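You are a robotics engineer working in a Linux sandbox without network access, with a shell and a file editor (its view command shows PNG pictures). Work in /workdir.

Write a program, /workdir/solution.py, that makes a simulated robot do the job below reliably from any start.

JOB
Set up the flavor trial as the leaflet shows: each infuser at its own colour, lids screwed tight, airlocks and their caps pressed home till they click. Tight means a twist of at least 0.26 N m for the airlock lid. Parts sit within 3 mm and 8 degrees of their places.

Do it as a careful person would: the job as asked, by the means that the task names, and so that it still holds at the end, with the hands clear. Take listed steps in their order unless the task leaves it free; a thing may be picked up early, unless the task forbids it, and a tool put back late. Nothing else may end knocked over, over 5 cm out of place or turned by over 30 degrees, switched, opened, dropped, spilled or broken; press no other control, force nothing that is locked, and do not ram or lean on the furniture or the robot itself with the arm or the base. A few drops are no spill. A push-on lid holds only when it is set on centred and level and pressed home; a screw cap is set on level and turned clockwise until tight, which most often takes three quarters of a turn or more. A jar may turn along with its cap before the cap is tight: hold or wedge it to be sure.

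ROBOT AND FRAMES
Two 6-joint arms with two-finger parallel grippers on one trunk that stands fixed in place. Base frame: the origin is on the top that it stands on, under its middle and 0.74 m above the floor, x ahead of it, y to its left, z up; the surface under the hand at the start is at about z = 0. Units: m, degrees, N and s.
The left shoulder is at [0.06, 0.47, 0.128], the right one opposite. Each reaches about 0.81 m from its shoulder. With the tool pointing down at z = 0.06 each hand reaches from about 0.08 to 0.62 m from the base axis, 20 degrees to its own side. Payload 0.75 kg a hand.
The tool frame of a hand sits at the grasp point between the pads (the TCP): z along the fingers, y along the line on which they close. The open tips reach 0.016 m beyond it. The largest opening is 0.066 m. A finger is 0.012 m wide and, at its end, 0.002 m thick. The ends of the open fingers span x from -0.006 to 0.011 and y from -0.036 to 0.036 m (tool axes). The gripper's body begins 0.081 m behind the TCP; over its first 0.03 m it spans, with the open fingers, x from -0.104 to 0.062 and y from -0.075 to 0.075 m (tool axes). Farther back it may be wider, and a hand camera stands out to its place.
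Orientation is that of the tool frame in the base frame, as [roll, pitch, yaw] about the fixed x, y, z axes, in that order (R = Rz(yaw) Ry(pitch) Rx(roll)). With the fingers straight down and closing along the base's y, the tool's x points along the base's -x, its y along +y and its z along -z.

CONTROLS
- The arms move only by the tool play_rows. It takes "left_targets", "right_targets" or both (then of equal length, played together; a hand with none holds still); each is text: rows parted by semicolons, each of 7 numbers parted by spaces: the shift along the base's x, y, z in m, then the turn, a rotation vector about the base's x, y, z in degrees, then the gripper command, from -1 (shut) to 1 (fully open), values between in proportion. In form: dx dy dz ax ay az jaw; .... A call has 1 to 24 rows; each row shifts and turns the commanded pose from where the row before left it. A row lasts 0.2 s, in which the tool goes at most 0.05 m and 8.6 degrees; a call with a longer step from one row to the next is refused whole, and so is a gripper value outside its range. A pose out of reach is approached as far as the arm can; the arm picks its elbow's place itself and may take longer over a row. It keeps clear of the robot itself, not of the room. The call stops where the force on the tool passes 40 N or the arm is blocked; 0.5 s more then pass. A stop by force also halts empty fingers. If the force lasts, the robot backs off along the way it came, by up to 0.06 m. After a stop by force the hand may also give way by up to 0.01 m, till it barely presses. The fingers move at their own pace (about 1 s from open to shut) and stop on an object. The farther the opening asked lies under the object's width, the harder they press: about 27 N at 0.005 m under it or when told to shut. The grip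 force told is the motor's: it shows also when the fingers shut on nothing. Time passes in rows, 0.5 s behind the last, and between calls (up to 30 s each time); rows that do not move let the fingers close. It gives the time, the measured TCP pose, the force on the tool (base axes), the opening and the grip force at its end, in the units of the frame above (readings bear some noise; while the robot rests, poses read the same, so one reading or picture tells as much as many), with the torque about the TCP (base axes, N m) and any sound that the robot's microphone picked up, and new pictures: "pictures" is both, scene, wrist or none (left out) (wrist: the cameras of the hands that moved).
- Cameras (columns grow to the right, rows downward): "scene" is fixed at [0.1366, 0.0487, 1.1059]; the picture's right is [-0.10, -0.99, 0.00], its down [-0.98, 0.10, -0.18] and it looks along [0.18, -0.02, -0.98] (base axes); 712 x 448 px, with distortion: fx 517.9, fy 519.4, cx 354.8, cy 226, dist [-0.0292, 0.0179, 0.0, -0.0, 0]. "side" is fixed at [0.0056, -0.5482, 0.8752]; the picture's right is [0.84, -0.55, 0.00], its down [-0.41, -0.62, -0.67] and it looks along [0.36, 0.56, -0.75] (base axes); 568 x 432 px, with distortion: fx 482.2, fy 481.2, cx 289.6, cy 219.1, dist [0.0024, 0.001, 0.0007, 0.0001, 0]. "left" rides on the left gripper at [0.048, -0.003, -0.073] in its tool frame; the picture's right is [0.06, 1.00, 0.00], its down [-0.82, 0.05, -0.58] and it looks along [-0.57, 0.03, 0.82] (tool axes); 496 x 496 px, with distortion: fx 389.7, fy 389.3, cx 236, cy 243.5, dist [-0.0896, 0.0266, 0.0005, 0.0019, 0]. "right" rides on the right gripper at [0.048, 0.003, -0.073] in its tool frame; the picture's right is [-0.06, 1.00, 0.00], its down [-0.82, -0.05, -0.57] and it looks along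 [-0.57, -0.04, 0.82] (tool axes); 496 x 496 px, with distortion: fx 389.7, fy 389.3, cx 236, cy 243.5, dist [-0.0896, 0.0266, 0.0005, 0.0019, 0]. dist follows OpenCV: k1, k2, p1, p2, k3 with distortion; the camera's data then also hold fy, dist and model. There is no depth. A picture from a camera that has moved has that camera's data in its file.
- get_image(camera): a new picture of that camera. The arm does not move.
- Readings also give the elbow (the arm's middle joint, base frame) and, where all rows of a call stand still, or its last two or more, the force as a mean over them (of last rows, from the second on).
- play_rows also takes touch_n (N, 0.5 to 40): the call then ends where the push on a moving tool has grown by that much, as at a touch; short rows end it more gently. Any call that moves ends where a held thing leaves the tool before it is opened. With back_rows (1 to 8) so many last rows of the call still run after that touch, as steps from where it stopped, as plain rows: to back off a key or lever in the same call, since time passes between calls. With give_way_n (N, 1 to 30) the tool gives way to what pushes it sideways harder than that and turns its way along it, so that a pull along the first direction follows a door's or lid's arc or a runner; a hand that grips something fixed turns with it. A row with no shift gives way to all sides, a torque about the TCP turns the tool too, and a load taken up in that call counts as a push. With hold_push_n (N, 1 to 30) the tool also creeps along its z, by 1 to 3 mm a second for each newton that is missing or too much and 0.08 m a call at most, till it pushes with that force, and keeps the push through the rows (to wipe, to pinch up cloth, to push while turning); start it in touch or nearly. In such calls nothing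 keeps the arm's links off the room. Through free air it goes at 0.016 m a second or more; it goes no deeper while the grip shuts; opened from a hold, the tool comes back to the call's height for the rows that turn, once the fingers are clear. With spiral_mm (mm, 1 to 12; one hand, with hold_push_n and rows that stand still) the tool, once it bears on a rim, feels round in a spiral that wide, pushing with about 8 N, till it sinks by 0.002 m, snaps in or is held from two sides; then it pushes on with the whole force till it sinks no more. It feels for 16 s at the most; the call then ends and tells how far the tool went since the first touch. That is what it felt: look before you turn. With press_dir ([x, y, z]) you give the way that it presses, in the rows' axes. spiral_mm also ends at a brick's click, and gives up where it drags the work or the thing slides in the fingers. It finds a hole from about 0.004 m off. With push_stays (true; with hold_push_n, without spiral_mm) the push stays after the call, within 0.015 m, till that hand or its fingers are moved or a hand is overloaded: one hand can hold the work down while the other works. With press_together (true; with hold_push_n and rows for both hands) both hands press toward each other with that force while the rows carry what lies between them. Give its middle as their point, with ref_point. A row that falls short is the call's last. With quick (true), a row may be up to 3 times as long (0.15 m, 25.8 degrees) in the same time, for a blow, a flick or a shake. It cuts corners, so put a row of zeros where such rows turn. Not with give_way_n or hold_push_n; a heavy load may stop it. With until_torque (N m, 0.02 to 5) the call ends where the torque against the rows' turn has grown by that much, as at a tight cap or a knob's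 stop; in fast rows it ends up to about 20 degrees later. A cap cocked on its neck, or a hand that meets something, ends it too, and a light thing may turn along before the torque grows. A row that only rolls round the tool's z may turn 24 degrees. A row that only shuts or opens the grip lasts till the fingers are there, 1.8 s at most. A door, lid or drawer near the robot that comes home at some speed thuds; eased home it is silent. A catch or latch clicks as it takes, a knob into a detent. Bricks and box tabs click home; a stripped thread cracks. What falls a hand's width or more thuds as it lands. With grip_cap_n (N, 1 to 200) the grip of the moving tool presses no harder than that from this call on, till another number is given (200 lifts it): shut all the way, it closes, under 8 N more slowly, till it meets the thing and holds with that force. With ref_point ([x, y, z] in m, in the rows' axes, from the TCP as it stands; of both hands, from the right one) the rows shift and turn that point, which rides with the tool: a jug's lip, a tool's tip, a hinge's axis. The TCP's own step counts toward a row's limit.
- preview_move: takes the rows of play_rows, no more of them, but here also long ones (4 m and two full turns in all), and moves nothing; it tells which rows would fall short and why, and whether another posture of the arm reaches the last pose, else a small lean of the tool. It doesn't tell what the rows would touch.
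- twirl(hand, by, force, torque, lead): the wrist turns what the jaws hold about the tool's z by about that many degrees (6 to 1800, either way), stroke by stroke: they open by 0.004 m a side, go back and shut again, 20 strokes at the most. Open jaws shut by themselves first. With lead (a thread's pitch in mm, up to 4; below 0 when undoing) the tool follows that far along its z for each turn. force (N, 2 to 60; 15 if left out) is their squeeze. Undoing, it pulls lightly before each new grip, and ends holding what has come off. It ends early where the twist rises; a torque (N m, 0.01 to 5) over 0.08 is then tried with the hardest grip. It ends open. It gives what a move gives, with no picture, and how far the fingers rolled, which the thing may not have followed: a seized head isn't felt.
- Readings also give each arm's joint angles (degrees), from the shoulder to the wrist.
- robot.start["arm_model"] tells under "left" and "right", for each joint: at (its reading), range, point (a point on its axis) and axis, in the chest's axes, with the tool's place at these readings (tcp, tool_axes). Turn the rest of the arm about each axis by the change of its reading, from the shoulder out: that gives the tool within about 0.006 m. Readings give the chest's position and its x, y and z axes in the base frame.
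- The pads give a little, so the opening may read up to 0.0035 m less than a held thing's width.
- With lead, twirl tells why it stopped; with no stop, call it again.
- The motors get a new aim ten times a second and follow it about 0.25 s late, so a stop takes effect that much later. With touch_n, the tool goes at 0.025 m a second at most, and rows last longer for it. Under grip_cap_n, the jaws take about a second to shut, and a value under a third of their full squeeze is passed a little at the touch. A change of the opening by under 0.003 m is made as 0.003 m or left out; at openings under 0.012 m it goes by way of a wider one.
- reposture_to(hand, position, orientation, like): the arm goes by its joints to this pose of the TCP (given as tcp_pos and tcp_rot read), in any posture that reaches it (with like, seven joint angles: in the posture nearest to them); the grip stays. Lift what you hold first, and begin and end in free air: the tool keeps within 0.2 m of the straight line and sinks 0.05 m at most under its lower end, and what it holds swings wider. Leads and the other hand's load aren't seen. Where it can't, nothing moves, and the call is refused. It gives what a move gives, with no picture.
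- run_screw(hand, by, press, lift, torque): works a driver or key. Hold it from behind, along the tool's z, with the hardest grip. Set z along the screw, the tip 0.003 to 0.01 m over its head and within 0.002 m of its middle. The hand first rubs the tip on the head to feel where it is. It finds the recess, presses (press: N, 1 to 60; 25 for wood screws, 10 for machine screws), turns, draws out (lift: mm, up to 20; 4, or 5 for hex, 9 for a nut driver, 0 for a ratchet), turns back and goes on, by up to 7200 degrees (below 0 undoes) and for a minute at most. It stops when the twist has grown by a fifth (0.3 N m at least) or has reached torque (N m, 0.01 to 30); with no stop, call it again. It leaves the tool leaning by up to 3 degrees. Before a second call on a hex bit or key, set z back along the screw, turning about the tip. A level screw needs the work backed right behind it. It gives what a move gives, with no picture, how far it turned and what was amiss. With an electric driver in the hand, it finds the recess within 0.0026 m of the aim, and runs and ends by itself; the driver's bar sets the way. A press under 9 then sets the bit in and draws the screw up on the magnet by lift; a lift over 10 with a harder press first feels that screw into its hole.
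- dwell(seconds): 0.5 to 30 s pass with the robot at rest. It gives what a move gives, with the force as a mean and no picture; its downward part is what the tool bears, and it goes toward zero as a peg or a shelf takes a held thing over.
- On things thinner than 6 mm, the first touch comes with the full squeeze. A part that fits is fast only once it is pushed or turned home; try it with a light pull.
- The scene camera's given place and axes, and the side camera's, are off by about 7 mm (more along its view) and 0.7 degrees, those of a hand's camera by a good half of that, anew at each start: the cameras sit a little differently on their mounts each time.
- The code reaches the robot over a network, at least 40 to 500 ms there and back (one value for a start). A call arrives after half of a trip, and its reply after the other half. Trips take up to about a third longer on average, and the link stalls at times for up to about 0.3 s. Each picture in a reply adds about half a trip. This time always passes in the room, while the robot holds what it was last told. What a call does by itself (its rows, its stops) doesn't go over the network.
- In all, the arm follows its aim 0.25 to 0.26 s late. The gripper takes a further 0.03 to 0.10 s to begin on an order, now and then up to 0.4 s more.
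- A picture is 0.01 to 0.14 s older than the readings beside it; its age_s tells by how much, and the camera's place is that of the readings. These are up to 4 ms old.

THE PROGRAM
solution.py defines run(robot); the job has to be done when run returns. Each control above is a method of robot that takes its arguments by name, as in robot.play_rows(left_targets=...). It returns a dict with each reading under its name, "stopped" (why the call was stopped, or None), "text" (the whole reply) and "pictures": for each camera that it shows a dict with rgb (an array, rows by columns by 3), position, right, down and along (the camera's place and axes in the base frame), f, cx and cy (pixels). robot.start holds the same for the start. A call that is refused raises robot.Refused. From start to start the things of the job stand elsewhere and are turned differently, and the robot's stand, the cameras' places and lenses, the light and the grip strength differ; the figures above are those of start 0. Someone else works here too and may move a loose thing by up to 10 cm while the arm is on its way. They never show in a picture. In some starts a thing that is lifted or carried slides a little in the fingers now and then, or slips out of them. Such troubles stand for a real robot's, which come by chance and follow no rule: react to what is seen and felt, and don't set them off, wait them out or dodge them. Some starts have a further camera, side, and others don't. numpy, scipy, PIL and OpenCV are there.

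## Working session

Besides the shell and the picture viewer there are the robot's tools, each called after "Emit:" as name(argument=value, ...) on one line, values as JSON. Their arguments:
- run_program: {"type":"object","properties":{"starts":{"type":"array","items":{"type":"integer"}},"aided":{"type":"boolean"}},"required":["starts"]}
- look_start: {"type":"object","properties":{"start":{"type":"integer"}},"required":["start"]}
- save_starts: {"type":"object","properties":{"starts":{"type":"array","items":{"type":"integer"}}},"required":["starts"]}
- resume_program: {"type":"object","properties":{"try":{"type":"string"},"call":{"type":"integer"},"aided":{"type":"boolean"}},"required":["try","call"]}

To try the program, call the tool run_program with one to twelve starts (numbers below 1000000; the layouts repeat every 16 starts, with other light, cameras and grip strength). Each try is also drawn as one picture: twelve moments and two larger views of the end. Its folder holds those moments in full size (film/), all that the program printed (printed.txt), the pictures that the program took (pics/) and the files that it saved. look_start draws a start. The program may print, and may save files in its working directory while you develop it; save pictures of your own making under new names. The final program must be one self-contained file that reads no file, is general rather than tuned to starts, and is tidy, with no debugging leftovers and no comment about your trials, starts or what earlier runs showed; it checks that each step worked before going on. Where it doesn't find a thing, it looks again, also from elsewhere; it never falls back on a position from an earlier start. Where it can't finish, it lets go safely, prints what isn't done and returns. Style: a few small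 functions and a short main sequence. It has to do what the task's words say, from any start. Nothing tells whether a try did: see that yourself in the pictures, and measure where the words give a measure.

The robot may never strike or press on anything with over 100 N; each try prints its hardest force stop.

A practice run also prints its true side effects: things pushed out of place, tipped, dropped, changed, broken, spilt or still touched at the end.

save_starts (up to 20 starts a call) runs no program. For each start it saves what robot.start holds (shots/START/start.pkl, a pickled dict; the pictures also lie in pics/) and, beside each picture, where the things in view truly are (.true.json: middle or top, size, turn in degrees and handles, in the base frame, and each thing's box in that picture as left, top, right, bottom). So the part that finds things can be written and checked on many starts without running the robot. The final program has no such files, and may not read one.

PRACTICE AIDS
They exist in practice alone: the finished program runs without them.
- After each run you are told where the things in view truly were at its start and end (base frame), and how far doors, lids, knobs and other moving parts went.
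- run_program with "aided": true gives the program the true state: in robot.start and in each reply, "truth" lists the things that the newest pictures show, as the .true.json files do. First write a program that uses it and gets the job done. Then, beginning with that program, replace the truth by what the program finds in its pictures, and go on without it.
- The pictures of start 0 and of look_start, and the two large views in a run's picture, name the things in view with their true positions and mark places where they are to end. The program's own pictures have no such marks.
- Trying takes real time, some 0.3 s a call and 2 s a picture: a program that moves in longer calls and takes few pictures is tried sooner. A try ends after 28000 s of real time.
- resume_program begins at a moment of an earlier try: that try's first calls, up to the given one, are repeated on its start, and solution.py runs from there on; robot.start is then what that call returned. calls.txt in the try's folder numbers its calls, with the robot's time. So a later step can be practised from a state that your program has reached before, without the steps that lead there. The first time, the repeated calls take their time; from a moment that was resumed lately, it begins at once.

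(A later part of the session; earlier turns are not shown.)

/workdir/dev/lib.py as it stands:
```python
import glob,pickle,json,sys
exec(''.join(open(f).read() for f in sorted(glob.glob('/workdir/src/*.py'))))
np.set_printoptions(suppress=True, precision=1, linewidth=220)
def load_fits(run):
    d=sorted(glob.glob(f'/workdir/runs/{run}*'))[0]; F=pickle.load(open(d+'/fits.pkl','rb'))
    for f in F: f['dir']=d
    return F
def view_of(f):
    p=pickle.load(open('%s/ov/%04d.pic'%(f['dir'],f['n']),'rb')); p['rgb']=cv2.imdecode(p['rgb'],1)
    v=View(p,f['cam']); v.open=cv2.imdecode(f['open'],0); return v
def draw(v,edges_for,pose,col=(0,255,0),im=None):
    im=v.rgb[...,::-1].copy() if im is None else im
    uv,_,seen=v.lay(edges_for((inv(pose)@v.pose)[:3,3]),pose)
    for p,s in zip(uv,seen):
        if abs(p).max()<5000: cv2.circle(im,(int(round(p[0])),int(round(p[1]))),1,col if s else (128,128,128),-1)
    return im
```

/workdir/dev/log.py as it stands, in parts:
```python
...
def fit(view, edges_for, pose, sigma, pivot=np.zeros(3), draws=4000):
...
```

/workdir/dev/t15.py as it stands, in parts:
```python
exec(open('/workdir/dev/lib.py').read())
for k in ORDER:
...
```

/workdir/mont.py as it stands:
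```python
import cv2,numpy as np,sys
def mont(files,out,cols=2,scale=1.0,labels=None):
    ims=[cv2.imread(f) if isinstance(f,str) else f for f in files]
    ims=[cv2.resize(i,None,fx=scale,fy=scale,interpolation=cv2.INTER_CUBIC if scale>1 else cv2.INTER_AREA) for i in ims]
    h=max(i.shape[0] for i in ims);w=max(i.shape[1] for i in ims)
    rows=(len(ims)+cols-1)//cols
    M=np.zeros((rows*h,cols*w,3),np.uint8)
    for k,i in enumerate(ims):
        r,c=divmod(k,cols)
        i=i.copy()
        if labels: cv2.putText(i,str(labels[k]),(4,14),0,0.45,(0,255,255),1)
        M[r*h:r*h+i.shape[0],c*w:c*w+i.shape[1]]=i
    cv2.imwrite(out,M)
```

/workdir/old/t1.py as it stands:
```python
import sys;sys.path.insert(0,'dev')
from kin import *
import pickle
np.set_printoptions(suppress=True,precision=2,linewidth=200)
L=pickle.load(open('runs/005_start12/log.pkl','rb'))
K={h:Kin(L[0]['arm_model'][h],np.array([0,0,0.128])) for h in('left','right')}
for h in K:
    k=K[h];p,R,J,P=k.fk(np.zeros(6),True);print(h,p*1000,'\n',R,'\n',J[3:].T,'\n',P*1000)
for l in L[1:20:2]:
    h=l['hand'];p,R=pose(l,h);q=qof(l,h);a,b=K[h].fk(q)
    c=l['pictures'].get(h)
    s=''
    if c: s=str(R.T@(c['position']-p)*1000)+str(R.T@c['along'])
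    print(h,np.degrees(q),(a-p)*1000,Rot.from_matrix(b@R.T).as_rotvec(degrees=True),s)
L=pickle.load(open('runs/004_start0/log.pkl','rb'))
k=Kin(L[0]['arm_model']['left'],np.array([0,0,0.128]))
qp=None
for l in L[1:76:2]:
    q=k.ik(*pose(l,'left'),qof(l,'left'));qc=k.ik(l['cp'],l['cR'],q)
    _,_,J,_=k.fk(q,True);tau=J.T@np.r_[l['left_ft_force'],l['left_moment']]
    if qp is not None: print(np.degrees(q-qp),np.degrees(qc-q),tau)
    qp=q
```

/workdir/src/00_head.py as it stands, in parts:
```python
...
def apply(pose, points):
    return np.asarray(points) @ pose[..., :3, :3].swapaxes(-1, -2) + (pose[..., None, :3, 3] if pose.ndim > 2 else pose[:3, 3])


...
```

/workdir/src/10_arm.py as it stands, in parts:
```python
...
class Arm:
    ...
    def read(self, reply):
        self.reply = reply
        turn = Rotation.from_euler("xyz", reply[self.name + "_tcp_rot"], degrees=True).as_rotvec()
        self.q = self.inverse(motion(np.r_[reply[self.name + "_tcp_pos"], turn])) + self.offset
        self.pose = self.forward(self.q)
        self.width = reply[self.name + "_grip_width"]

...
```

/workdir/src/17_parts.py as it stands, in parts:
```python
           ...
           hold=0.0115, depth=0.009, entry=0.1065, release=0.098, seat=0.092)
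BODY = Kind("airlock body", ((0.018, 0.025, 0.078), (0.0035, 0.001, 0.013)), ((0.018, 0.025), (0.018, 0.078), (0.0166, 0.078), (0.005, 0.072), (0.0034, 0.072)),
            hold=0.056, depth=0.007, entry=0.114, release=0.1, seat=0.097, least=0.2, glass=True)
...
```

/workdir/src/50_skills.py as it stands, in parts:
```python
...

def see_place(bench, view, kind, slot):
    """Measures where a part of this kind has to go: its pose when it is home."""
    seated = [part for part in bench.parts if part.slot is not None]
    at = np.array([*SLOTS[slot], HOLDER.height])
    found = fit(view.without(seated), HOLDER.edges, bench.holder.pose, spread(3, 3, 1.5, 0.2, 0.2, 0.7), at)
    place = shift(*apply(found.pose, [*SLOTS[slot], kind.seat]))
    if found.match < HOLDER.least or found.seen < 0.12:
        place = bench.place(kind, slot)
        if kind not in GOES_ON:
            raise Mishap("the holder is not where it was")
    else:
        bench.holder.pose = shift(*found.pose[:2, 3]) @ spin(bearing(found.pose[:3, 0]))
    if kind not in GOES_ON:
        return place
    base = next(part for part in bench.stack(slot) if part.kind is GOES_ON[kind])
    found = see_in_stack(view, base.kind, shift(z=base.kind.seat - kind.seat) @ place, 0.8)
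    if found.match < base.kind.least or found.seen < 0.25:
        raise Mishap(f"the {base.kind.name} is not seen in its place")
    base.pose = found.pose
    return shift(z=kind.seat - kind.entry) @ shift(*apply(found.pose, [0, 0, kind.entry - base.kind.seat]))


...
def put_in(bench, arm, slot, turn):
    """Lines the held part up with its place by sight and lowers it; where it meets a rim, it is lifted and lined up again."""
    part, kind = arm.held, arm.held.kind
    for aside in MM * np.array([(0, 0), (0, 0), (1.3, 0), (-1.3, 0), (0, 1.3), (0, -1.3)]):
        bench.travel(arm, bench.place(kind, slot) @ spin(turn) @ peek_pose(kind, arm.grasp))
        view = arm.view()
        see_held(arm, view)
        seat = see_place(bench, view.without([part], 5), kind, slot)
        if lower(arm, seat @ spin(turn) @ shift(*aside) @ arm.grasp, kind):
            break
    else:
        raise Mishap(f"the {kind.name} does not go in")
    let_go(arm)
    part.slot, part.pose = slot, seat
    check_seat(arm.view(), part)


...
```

View /workdir/v/a.png

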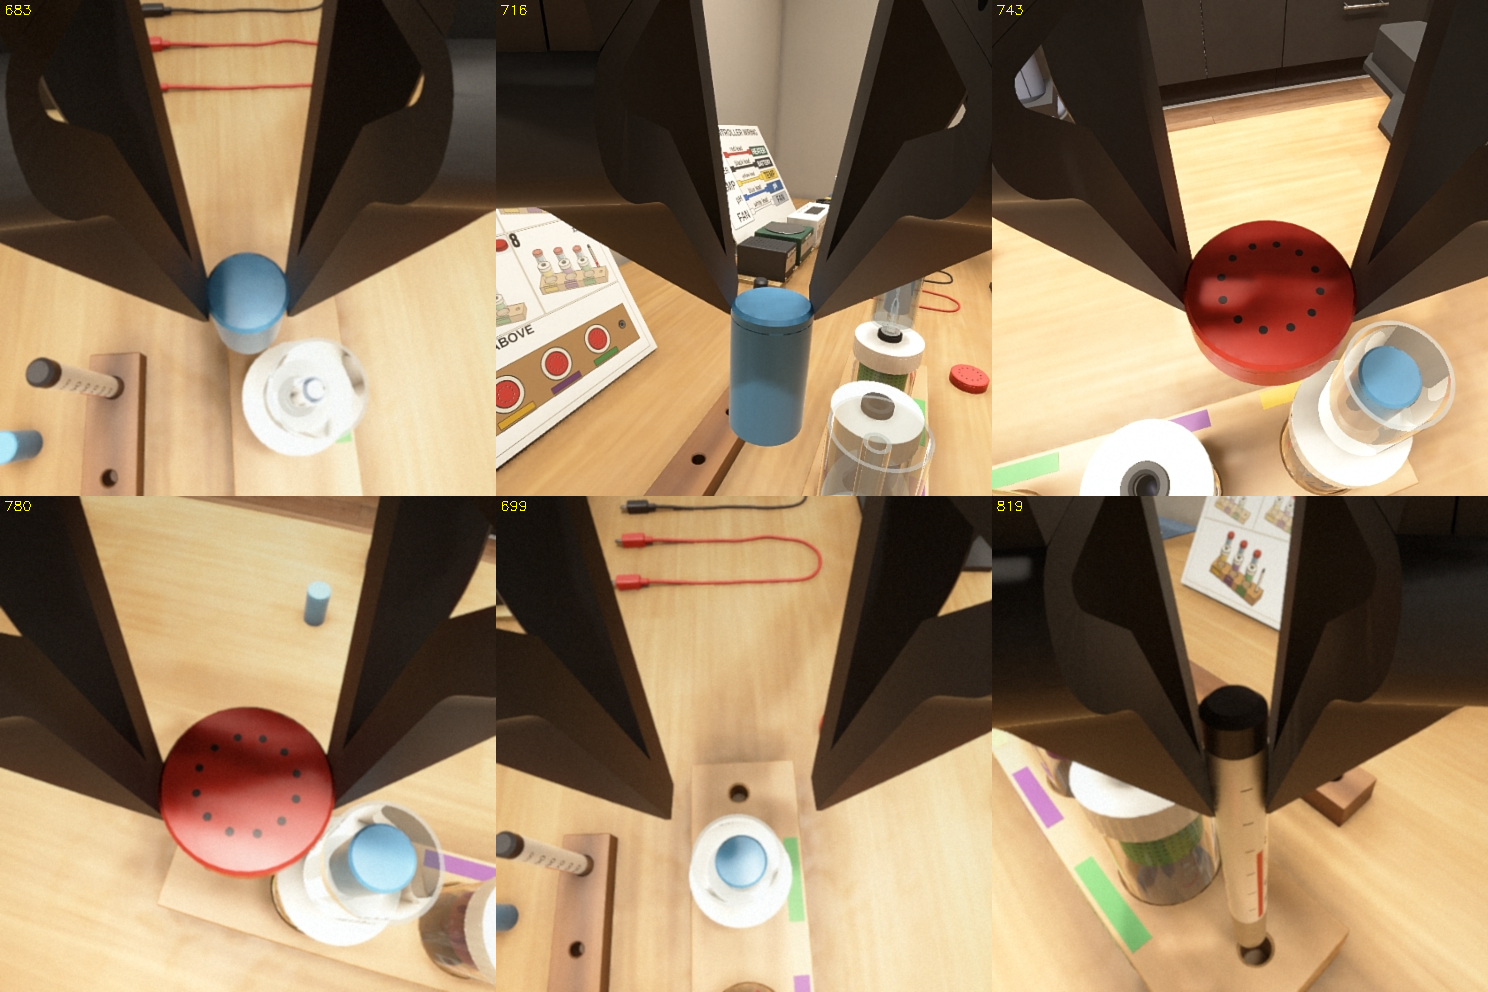

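```bash
cd /workdir && cat > dev/t19.py <<'EOF'
exec(open('/workdir/dev/lib.py').read())
from dataclasses import replace
from mont import mont
ims=[];lab=[]
for run in ('033','034','035','032','031'):
    try: F=load_fits(run)
    except Exception as e: continue
    for f in F:
        if f['kind']=='airlock body' and f['who'] in('see_place','check_seat'):
            v=view_of(f); out=[]
            for name,K in dict(plain=BODY,lid=replace(BODY,rings=BODY.rings+((.0282,.013),)),mouth=replace(BODY,walls=BODY.walls[:1],rings=((.018,.078),(.0166,.078),(.0282,.013),(.0098,.018))),
                  m2=replace(BODY,walls=BODY.walls[:1],rings=((.018,.078),(.0166,.078),(.018,.025),(.0282,.013)))).items():
                r=fit(v,K.edges,f['prior'],f['sigma'],f['pivot'])
                out.append('%s %.2f %s'%(name,r.match,(apply(r.pose,[0,0,.078])-apply(f['pose'],[0,0,.078]))*1000))
                if name=='m2': ims.append(draw(v,K.edges,r.pose)[::-1,::-1].copy()); lab.append('%s %d'%(run,f['n']))
            print(run,f['n'],f['who'],' | '.join(out))
mont(ims[:9],'v/a.png',cols=3,scale=1,labels=lab[:9])
EOF
PYTHONPATH=. python3 dev/t19.py
```

```text
Traceback (most recent call last):
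  File "/workdir/dev/t19.py", line 1, in <module>
    exec(open('/workdir/dev/lib.py').read())
    ~~~~^^^^^^^^^^^^^^^^^^^^^^^^^^^^^^^^^^^^
  File "<string>", line 2, in <module>
  File "<string>", line 10, in <module>
ModuleNotFoundError: No module named 'cv2'
```

View /workdir/v/a.png

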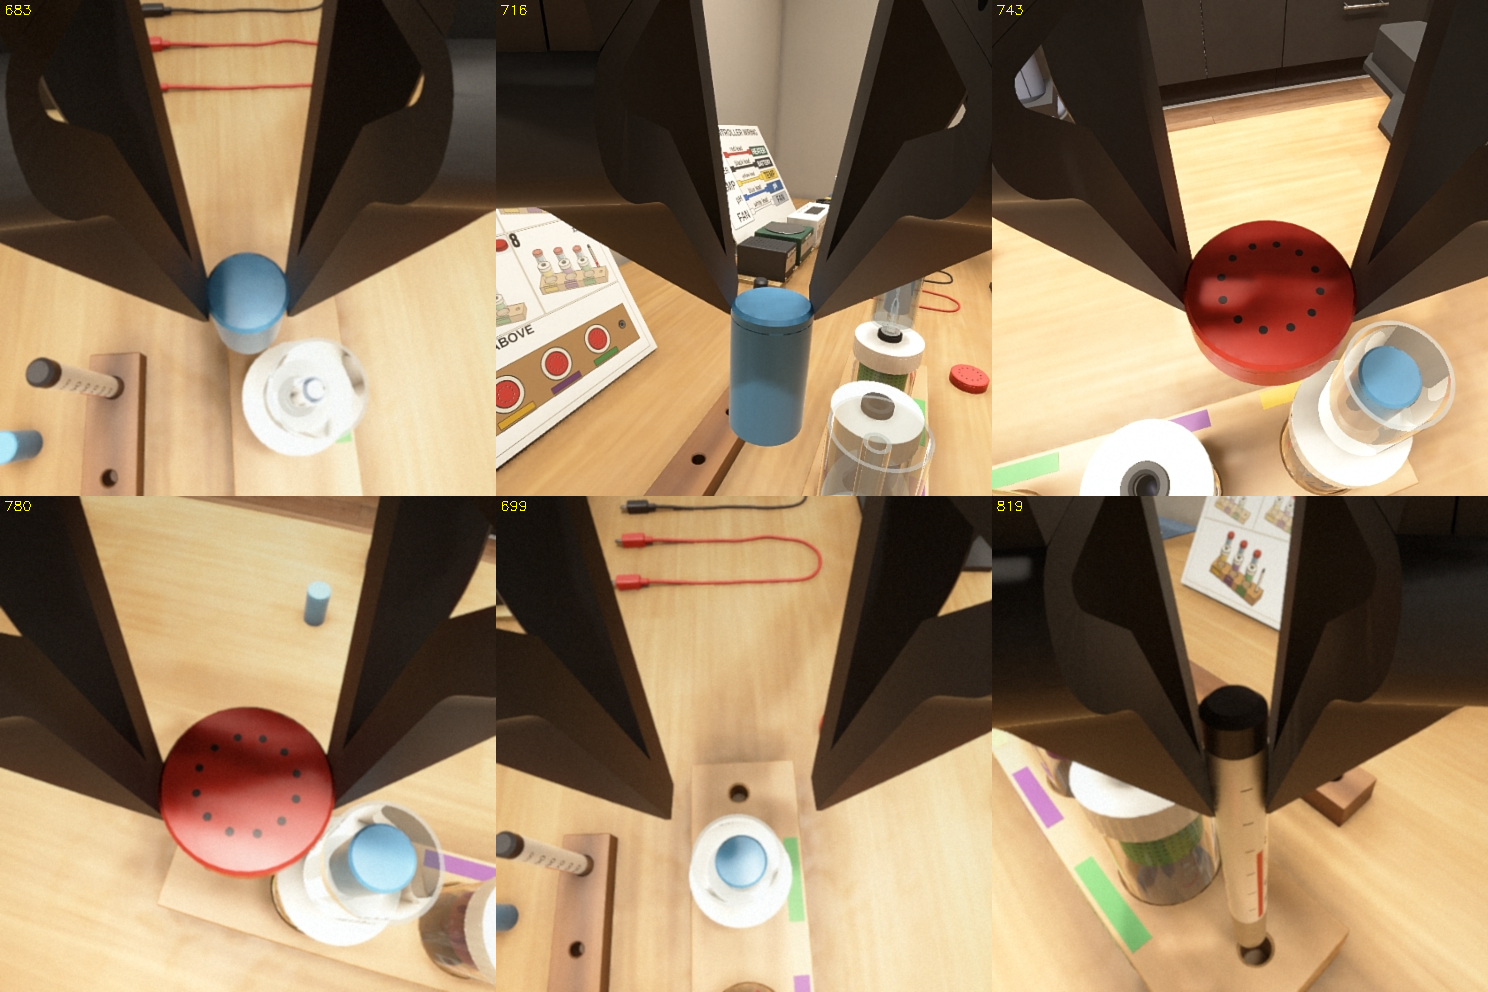

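```bash
cd /workdir && sed -i '1a sys.path.insert(0,"/workdir")' dev/t19.py && python3 dev/t19.py
```

```text
033 598 check_seat plain 0.28 [ 0.8  2.1 -4.5] | lid 0.34 [ 0.9  2.2 -4.8] | mouth 0.43 [ 0.9  2.2 -4.8] | m2 0.39 [ 0.9  2.2 -4.9]
033 601 check_seat plain 0.34 [ 1.2 -1.5 -4.6] | lid 0.38 [ 1.2 -1.5 -4.7] | mouth 0.46 [ 1.2 -1.5 -4.6] | m2 0.46 [ 1.2 -1.6 -4.6]
033 644 check_seat plain 0.59 [-0.4  1.1 -1.1] | lid 0.55 [-0.7  0.7 -0.6] | mouth 0.57 [-0.6  0.8 -0.7] | m2 0.55 [-0.6  0.7 -0.6]
033 647 check_seat plain 0.47 [ 1.3 -1.6 -5.3] | lid 0.47 [ 1.3 -1.6 -5.2] | mouth 0.51 [ 1.3 -1.6 -5.1] | m2 0.53 [ 1.3 -1.6 -5.2]
035 683 see_place plain 0.24 [0. 0. 0.] | lid 0.32 [ 0.  -0.   0.2] | mouth 0.33 [-1.3 -0.3 -1.2] | m2 0.32 [-1.3 -0.4 -1.4]
035 716 see_place plain 0.52 [0. 0. 0.] | lid 0.52 [-0. -0. -0.] | mouth 0.50 [-0.1 -0.   0. ] | m2 0.50 [-0.1 -0.  -0. ]
035 743 see_place plain 0.38 [0. 0. 0.] | lid 0.37 [ 0. -0.  0.] | mouth 0.51 [ 0. -0.  0.] | m2 0.49 [0. 0. 0.]
035 780 see_place plain 0.24 [0. 0. 0.] | lid 0.26 [-0.   0.1 -0.1] | mouth 0.35 [0. 0. 0.] | m2 0.35 [-0.   0.1 -0.1]
```

View /workdir/v/a.png

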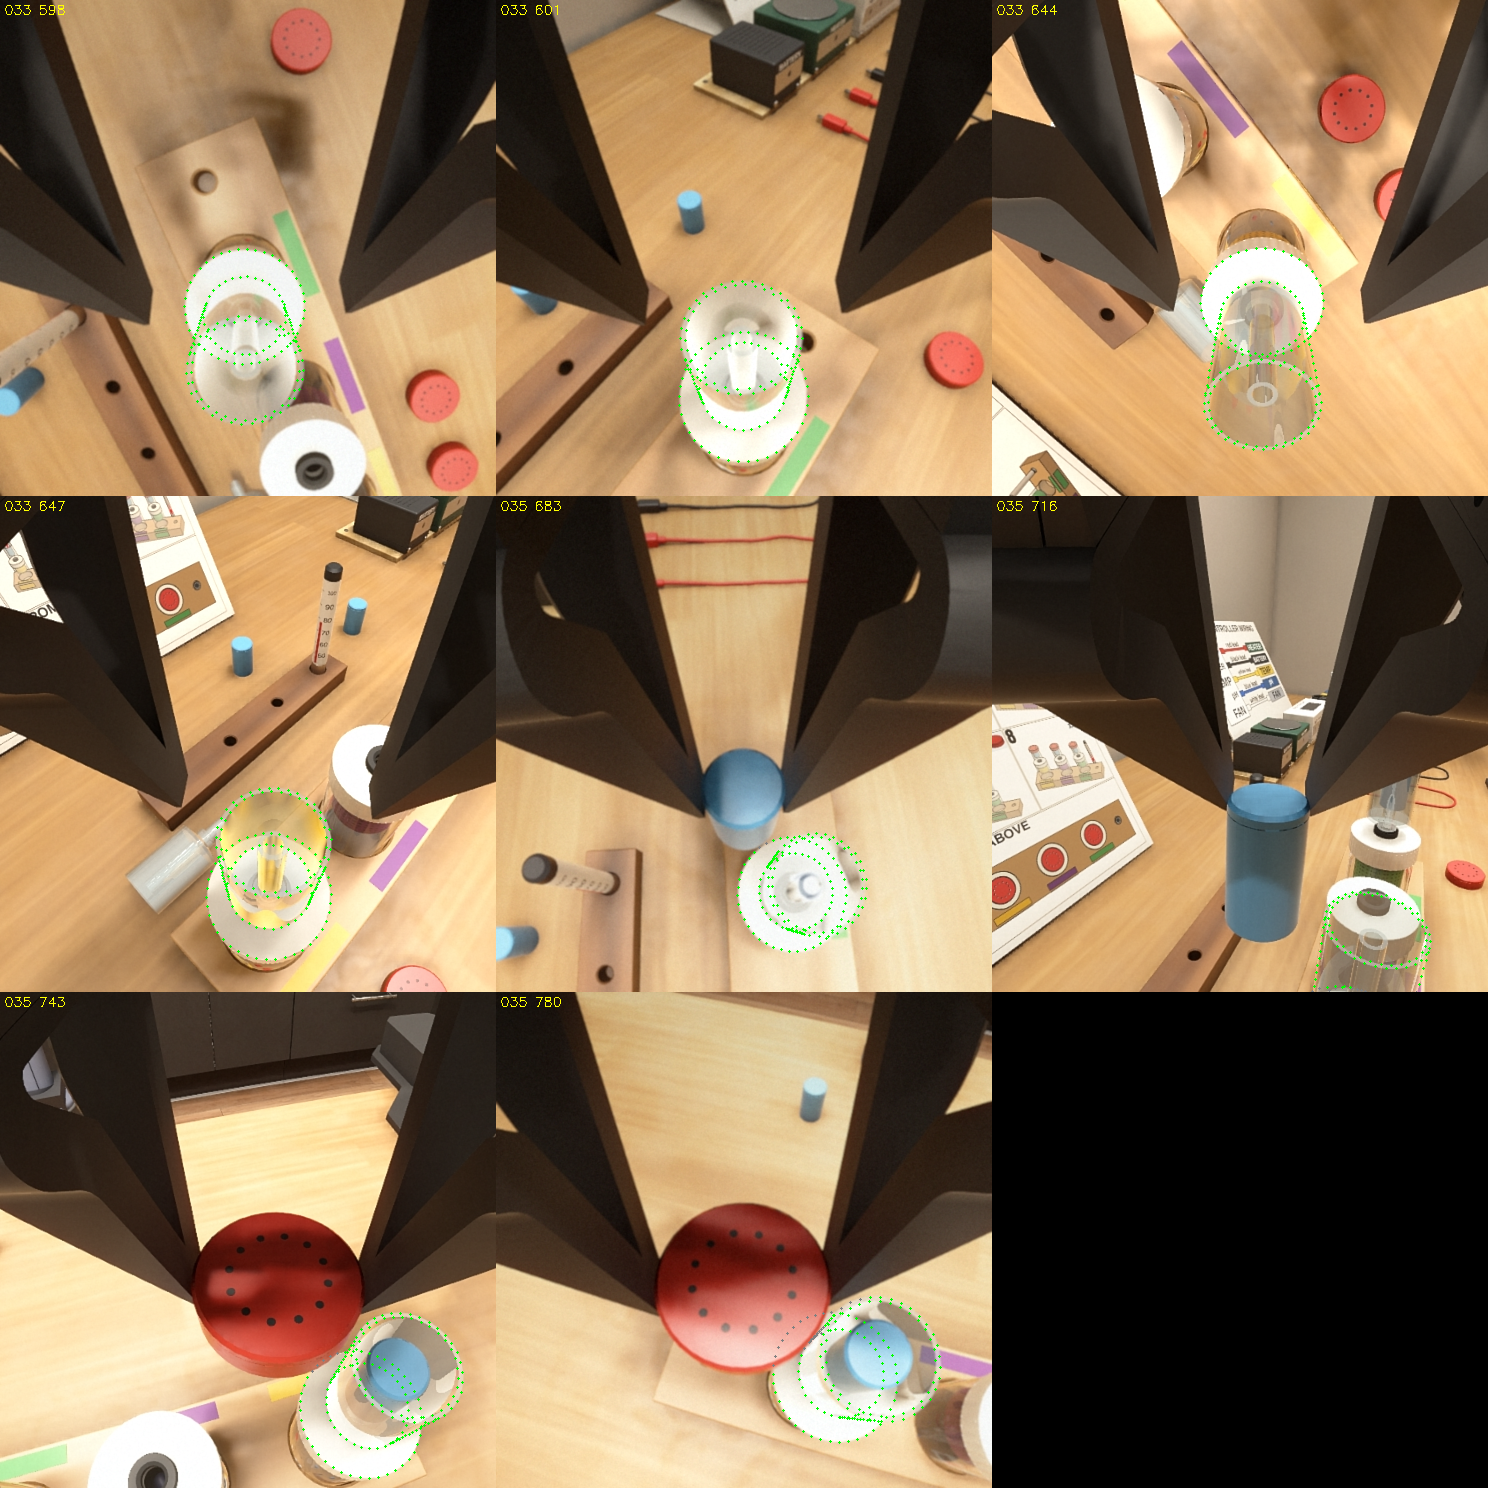

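```bash
cd /workdir && cat dev/t1.py dev/data.py; cat dev/t5.py; ls runs; ls runs/035_start16 | head -20; cat runs/035_start16/printed.txt | head
```

```text
import sys,time; sys.path.insert(0,'/workdir/dev'); sys.path.insert(0,'/workdir')
import glob
for f in sorted(glob.glob('/workdir/src/*.py')): exec(compile(open(f).read(),f,'exec'))
from data import *
from cam0 import Cam
from mont import mont
np.set_printoptions(suppress=True,precision=2,linewidth=200)
class R: pass
def draw(view,edges,pose,im=None,col=(0,255,255),S=1):
    if im is None: im=cv2.resize(view.rgb[...,::-1].copy(),None,fx=S,fy=S,interpolation=cv2.INTER_CUBIC)
    uv,n,seen=view.lay(edges,pose)
    for p,s in zip(uv,seen):
        if abs(p).max()<5000: cv2.circle(im,(int((p[0]+.5)*S),int((p[1]+.5)*S)),1,col if s else (128,128,128),-1)
    return im
def eye(view,pose): return (inv(pose)@view.pose)[:3,3]
def tpose(t): return shift(*t['centre'][:2],t['foot_top_z'][0])@spin(t['yaw']*DEG)
import pickle
OFF=pickle.load(open('/workdir/dev/offsets.pkl','rb'))
def true_arm(L,s,name):
    r=R(); r.start=L[0]; 
    if 'arm_model' not in L[0] or name not in L[0]['pictures']: r.start=load(f'/workdir/runs/009_start{s}')[0]
    a=Arm(r,name); x=OFF[s][name]; a.offset=x[:6]; a.mount=motion(x[6:],a.mount[:3,3])@a.mount; return a
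import glob, pickle, json, re, numpy as np, sys
sys.path.insert(0,'/workdir/dev')
from logs import load
def parked():
    out={}
    for d in sorted(glob.glob('/workdir/runs/009_start*')+glob.glob('/workdir/runs/025_start*')):
        L=load(d); s=int(re.search(r'start(\d+)',d).group(1))
        pics={}; truth=None
        for r in L[1:]:
            for k in ('scene','side'):
                if k in r['pictures'] and k not in pics: pics[k]=r['pictures'][k]; truth=truth or r.get('truth')
        out[s]=dict(pics=pics,truth=truth,log=L)
    return out
exec(open('/workdir/dev/t1.py').read())
D=parked(); ims=[]
for s in sorted(D):
    v0=v=View(D[s]['pics']['scene']); t0=time.time(); im=np.ascontiguousarray(sample(v.rgb,v.project(TABLE,shift(z=.02)))[::-1,::-1,::-1]); line=[]
    things=[Thing(HOLDER,'edges'),Thing(RACK,'brown')]+[Thing(k,l) for k,l in [(LID,'white')]*3+[(CAP,'red')]*3+[(INFUSER,h) for h in FLAVOURS]+[(BODY,'white')]*3+[(BELL,'blue')]*3+[(JAR,'dark line')]*3]
    sc={}
    for t in things:
        score,t.pose=spot(v,t); sc.setdefault(t.kind.name,[]).append(score)
        if t.kind is HOLDER:
            f=fit(v,HOLDER.edges,t.pose,spread(4,4,.1,.01,.01,2)); t.pose=f.pose; line+=['%.2f'%f.match,''.join(h[0] for h in read_tags(v,t.pose))]
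        if t.kind is RACK:
            f=fit(v,RACK.edges,t.pose,spread(3,2,.1,.01,.01,2)); t.pose=f.pose; line+=['R%.2f'%f.match]
            F=[fit(v0,THERMOMETER.edges,t.pose@shift(u,0,.003),spread(2,2,.5,1,1,.1),draws=500) for u in(-.0895,.0895)]; F.sort(key=lambda f:f.pose[1,3]); line+=['T%.2f/%.2f'%(F[0].match,F[1].match)]
        v=v.without([t],2)
    for k,x in sc.items():
        T=[t for t in D[s]['truth'] if k in t['name'] and (k=='holder')==('holder' in t['name'])]
        err=[min(norm(p.middle()[:2,3]-t['centre'][:2]) for p in things if p.kind.name==k) for t in T]
        line.append('%s %.2f%s'%(k.split()[-1][:3],min(x),' e%.0f'%(max(err)*1000) if err else ''))
    for t in things:
        j=lambda q:(int((TABLE[-1,-1,1]-q[1])/CELL),int((TABLE[-1,-1,0]-q[0])/CELL))
        cv2.putText(im,t.kind.name.split()[-1][:3],j(t.middle()[:3,3]),0,.4,(255,0,0),1)
        if t.kind is BODY: cv2.line(im,j(t.pose[:3,3]),j(t.middle()[:3,3]),(0,0,255))
    print(s,'  '.join(line),'t%.1f'%(time.time()-t0)); ims.append(im[20:,:])
mont([ims[k] for k in (3,7,8,12)],'v/a.png',cols=2,scale=1)
002_start1
003_start0
004_start0
005_start12
006_start14
007_start14
008_start12
009_start16
009_start17
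009_start18
009_start19
009_start20
009_start21
009_start23
009_start24
010_start16
011_start16
012_start17
013_start16
014_start16
015_start16
016_start16
017_start16
018_start16
019_start16
020_start16
021_start16
022_start16
023_start16
024_start16
025_start22
025_start25
025_start26
025_start27
025_start28
025_start29
025_start30
025_start31
026_start16
027_start16
028_start16
029_start16
030_start16
031_start16
032_start16
033_start16
034_start16
035_start16
calls.log
calls.txt
dev.txt
film
film.png
fits.pkl
ov
pics
printed.txt
solution.py
st
Trying again: the airlock bell is not where it was
The flavor trial is set up.
```

```bash
cd /workdir && python3 dev/t5.py; du -sh runs; df -h . | tail -1
```

```text
16 0.62  ypg  R0.60  T0.39/-0.02  hol 0.52 e4  rac 0.62  lid 0.94 e4  cap 0.96 e5  inf 0.52 e8  bod 0.81 e6  bel 0.78 e5  jar 0.75 e4 t7.4
17 0.59  ypg  R0.53  T0.25/0.48  hol 0.63 e8  rac 0.55  lid 0.98 e11  cap 0.89 e9  inf 0.77 e9  bod 0.83 e9  bel 0.91 e11  jar 0.69 e10 t7.2
18 0.64  ypg  R0.64  T0.39/-0.04  hol 0.53 e5  rac 0.73  lid 0.95 e5  cap 0.97 e5  inf 0.58 e4  bod 0.84 e2  bel 0.80 e4  jar 0.59 e4 t7.1
19 0.59  ypg  R0.61  T0.34/-0.04  hol 0.67 e14  rac 0.75  lid 0.96 e15  cap 0.97 e14  inf 0.62 e14  bod 0.81 e14  bel 0.78 e15  jar 0.71 e16 t6.9
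20 0.61  ypg  R0.55  T0.39/0.04  hol 0.62 e11  rac 0.59  lid 0.97 e13  cap 0.97 e7  inf 0.58 e6  bod 0.89 e8  bel 0.89 e14  jar 0.74 e11 t7.1
21 0.58  ypg  R0.58  T0.25/-0.07  hol 0.49 e4  rac 0.62  lid 0.92 e2  cap 0.95 e1  inf 0.51 e5  bod 0.78 e5  bel 0.69 e16  jar 0.75 e5 t7.0
22 0.60  ypg  R0.59  T0.36/-0.08  hol 0.58 e12  rac 0.70  lid 0.91 e17  cap 0.77 e9  inf 0.61 e10  bod 0.79 e16  bel 0.80 e23  jar 0.70 e10 t7.2
23 0.58  ypg  R0.58  T0.43/-0.03  hol 0.56 e11  rac 0.69  lid 0.97 e14  cap 0.94 e11  inf 0.58 e11  bod 0.55 e14  bel 0.94 e15  jar 0.69 e12 t7.0
24 0.59  ypg  R0.59  T0.46/-0.04  hol 0.61 e5  rac 0.69  lid 0.97 e6  cap 0.97 e6  inf 0.58 e9  bod 0.73 e5  bel 0.69 e6  jar 0.71 e6 t6.9
25 0.66  ypg  R0.60  T0.46/-0.00  hol 0.53 e9  rac 0.68  lid 0.85 e8  cap 0.97 e14  inf 0.57 e21  bod 0.86 e17  bel 0.81 e10  jar 0.62 e13 t6.8
26 0.61  ypg  R0.59  T0.42/-0.04  hol 0.59 e14  rac 0.67  lid 0.95 e13  cap 0.95 e17  inf 0.55 e23  bod 0.78 e16  bel 0.87 e14  jar 0.75 e17 t7.1
27 0.59  ypg  R0.62  T0.35/-0.05  hol 0.52 e9  rac 0.77  lid 0.97 e9  cap 0.78 e6  inf 0.65 e11  bod 0.67 e12  bel 0.85 e7  jar 0.63 e11 t7.3
28 0.62  ypg  R0.56  T0.38/-0.02  hol 0.53 e8  rac 0.67  lid 0.85 e9  cap 0.98 e7  inf 0.64 e12  bod 0.89 e11  bel 0.96 e11  jar 0.20 e7 t7.2
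29 0.57  ypg  R0.46  T0.21/0.14  hol 0.52 e5  rac 0.62  lid 0.94 e6  cap 0.95 e4  inf 0.76 e9  bod 0.77 e7  bel 0.86 e10  jar 0.55 e9 t7.1
30 0.64  ypg  R0.60  T0.40/-0.02  hol 0.61 e17  rac 0.70  lid 0.94 e15  cap 0.94 e18  inf 0.56 e22  bod 0.80 e17  bel 0.88 e14  jar 0.39 e20 t7.1
31 0.55  ypg  R0.60  T0.35/-0.08  hol 0.65 e13  rac 0.79  lid 0.97 e12  cap 0.97 e11  inf 0.68 e16  bod 0.82 e15  bel 0.98 e12  jar 0.64 e22 t7.3
839M	runs
/dev/vda        252G  2.4G   79G   3% /
```

View /workdir/v/a.png

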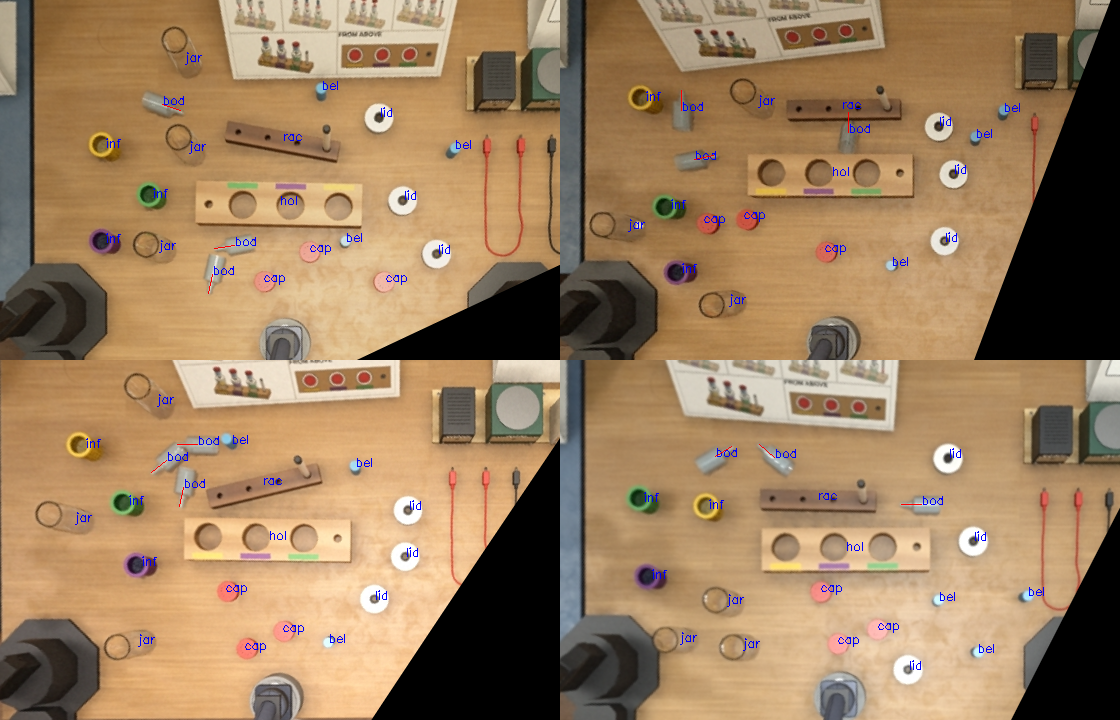

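```bash
cd /workdir && for d in runs/025_* runs/009_*; do echo $d $(stat -c '%y' $d/solution.py | cut -c12-19) $(stat -c '%y' $d/log.pkl | cut -c12-19) $(stat -c '%y' $d/film.png | cut -c12-19) $(wc -l < $d/calls.txt); done; tail -2 runs/03[0-5]*/dev.txt; for d in runs/03*; do wc -l $d/calls.txt; done
```

```text
runs/025_start22 15:13:21 15:13:31 00:00:00 6
runs/025_start25 15:13:21 15:13:36 00:00:00 7
runs/025_start26 15:13:22 15:13:36 00:00:00 7
runs/025_start27 15:13:01 15:13:17 00:00:00 7
runs/025_start28 15:13:02 15:13:16 00:00:00 7
runs/025_start29 15:13:01 15:13:16 00:00:00 7
runs/025_start30 15:13:01 15:13:10 00:00:00 6
runs/025_start31 15:13:21 15:13:36 00:00:00 7
runs/009_start16 14:05:10 14:06:56 00:00:00 115
runs/009_start17 14:05:08 14:06:54 00:00:00 115
runs/009_start18 14:05:10 14:07:15 00:00:00 116
runs/009_start19 14:04:58 14:06:49 00:00:00 118
runs/009_start20 14:05:08 14:06:58 00:00:00 115
runs/009_start21 14:04:57 14:06:45 00:00:00 116
runs/009_start23 14:04:57 14:06:52 00:00:00 114
runs/009_start24 14:04:58 14:07:08 00:00:00 116
1422 runs/030_start16/calls.txt
519 runs/031_start16/calls.txt
477 runs/032_start16/calls.txt
667 runs/033_start16/calls.txt
695 runs/034_start16/calls.txt
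838 runs/035_start16/calls.txttail: option used in invalid context -- 2
```

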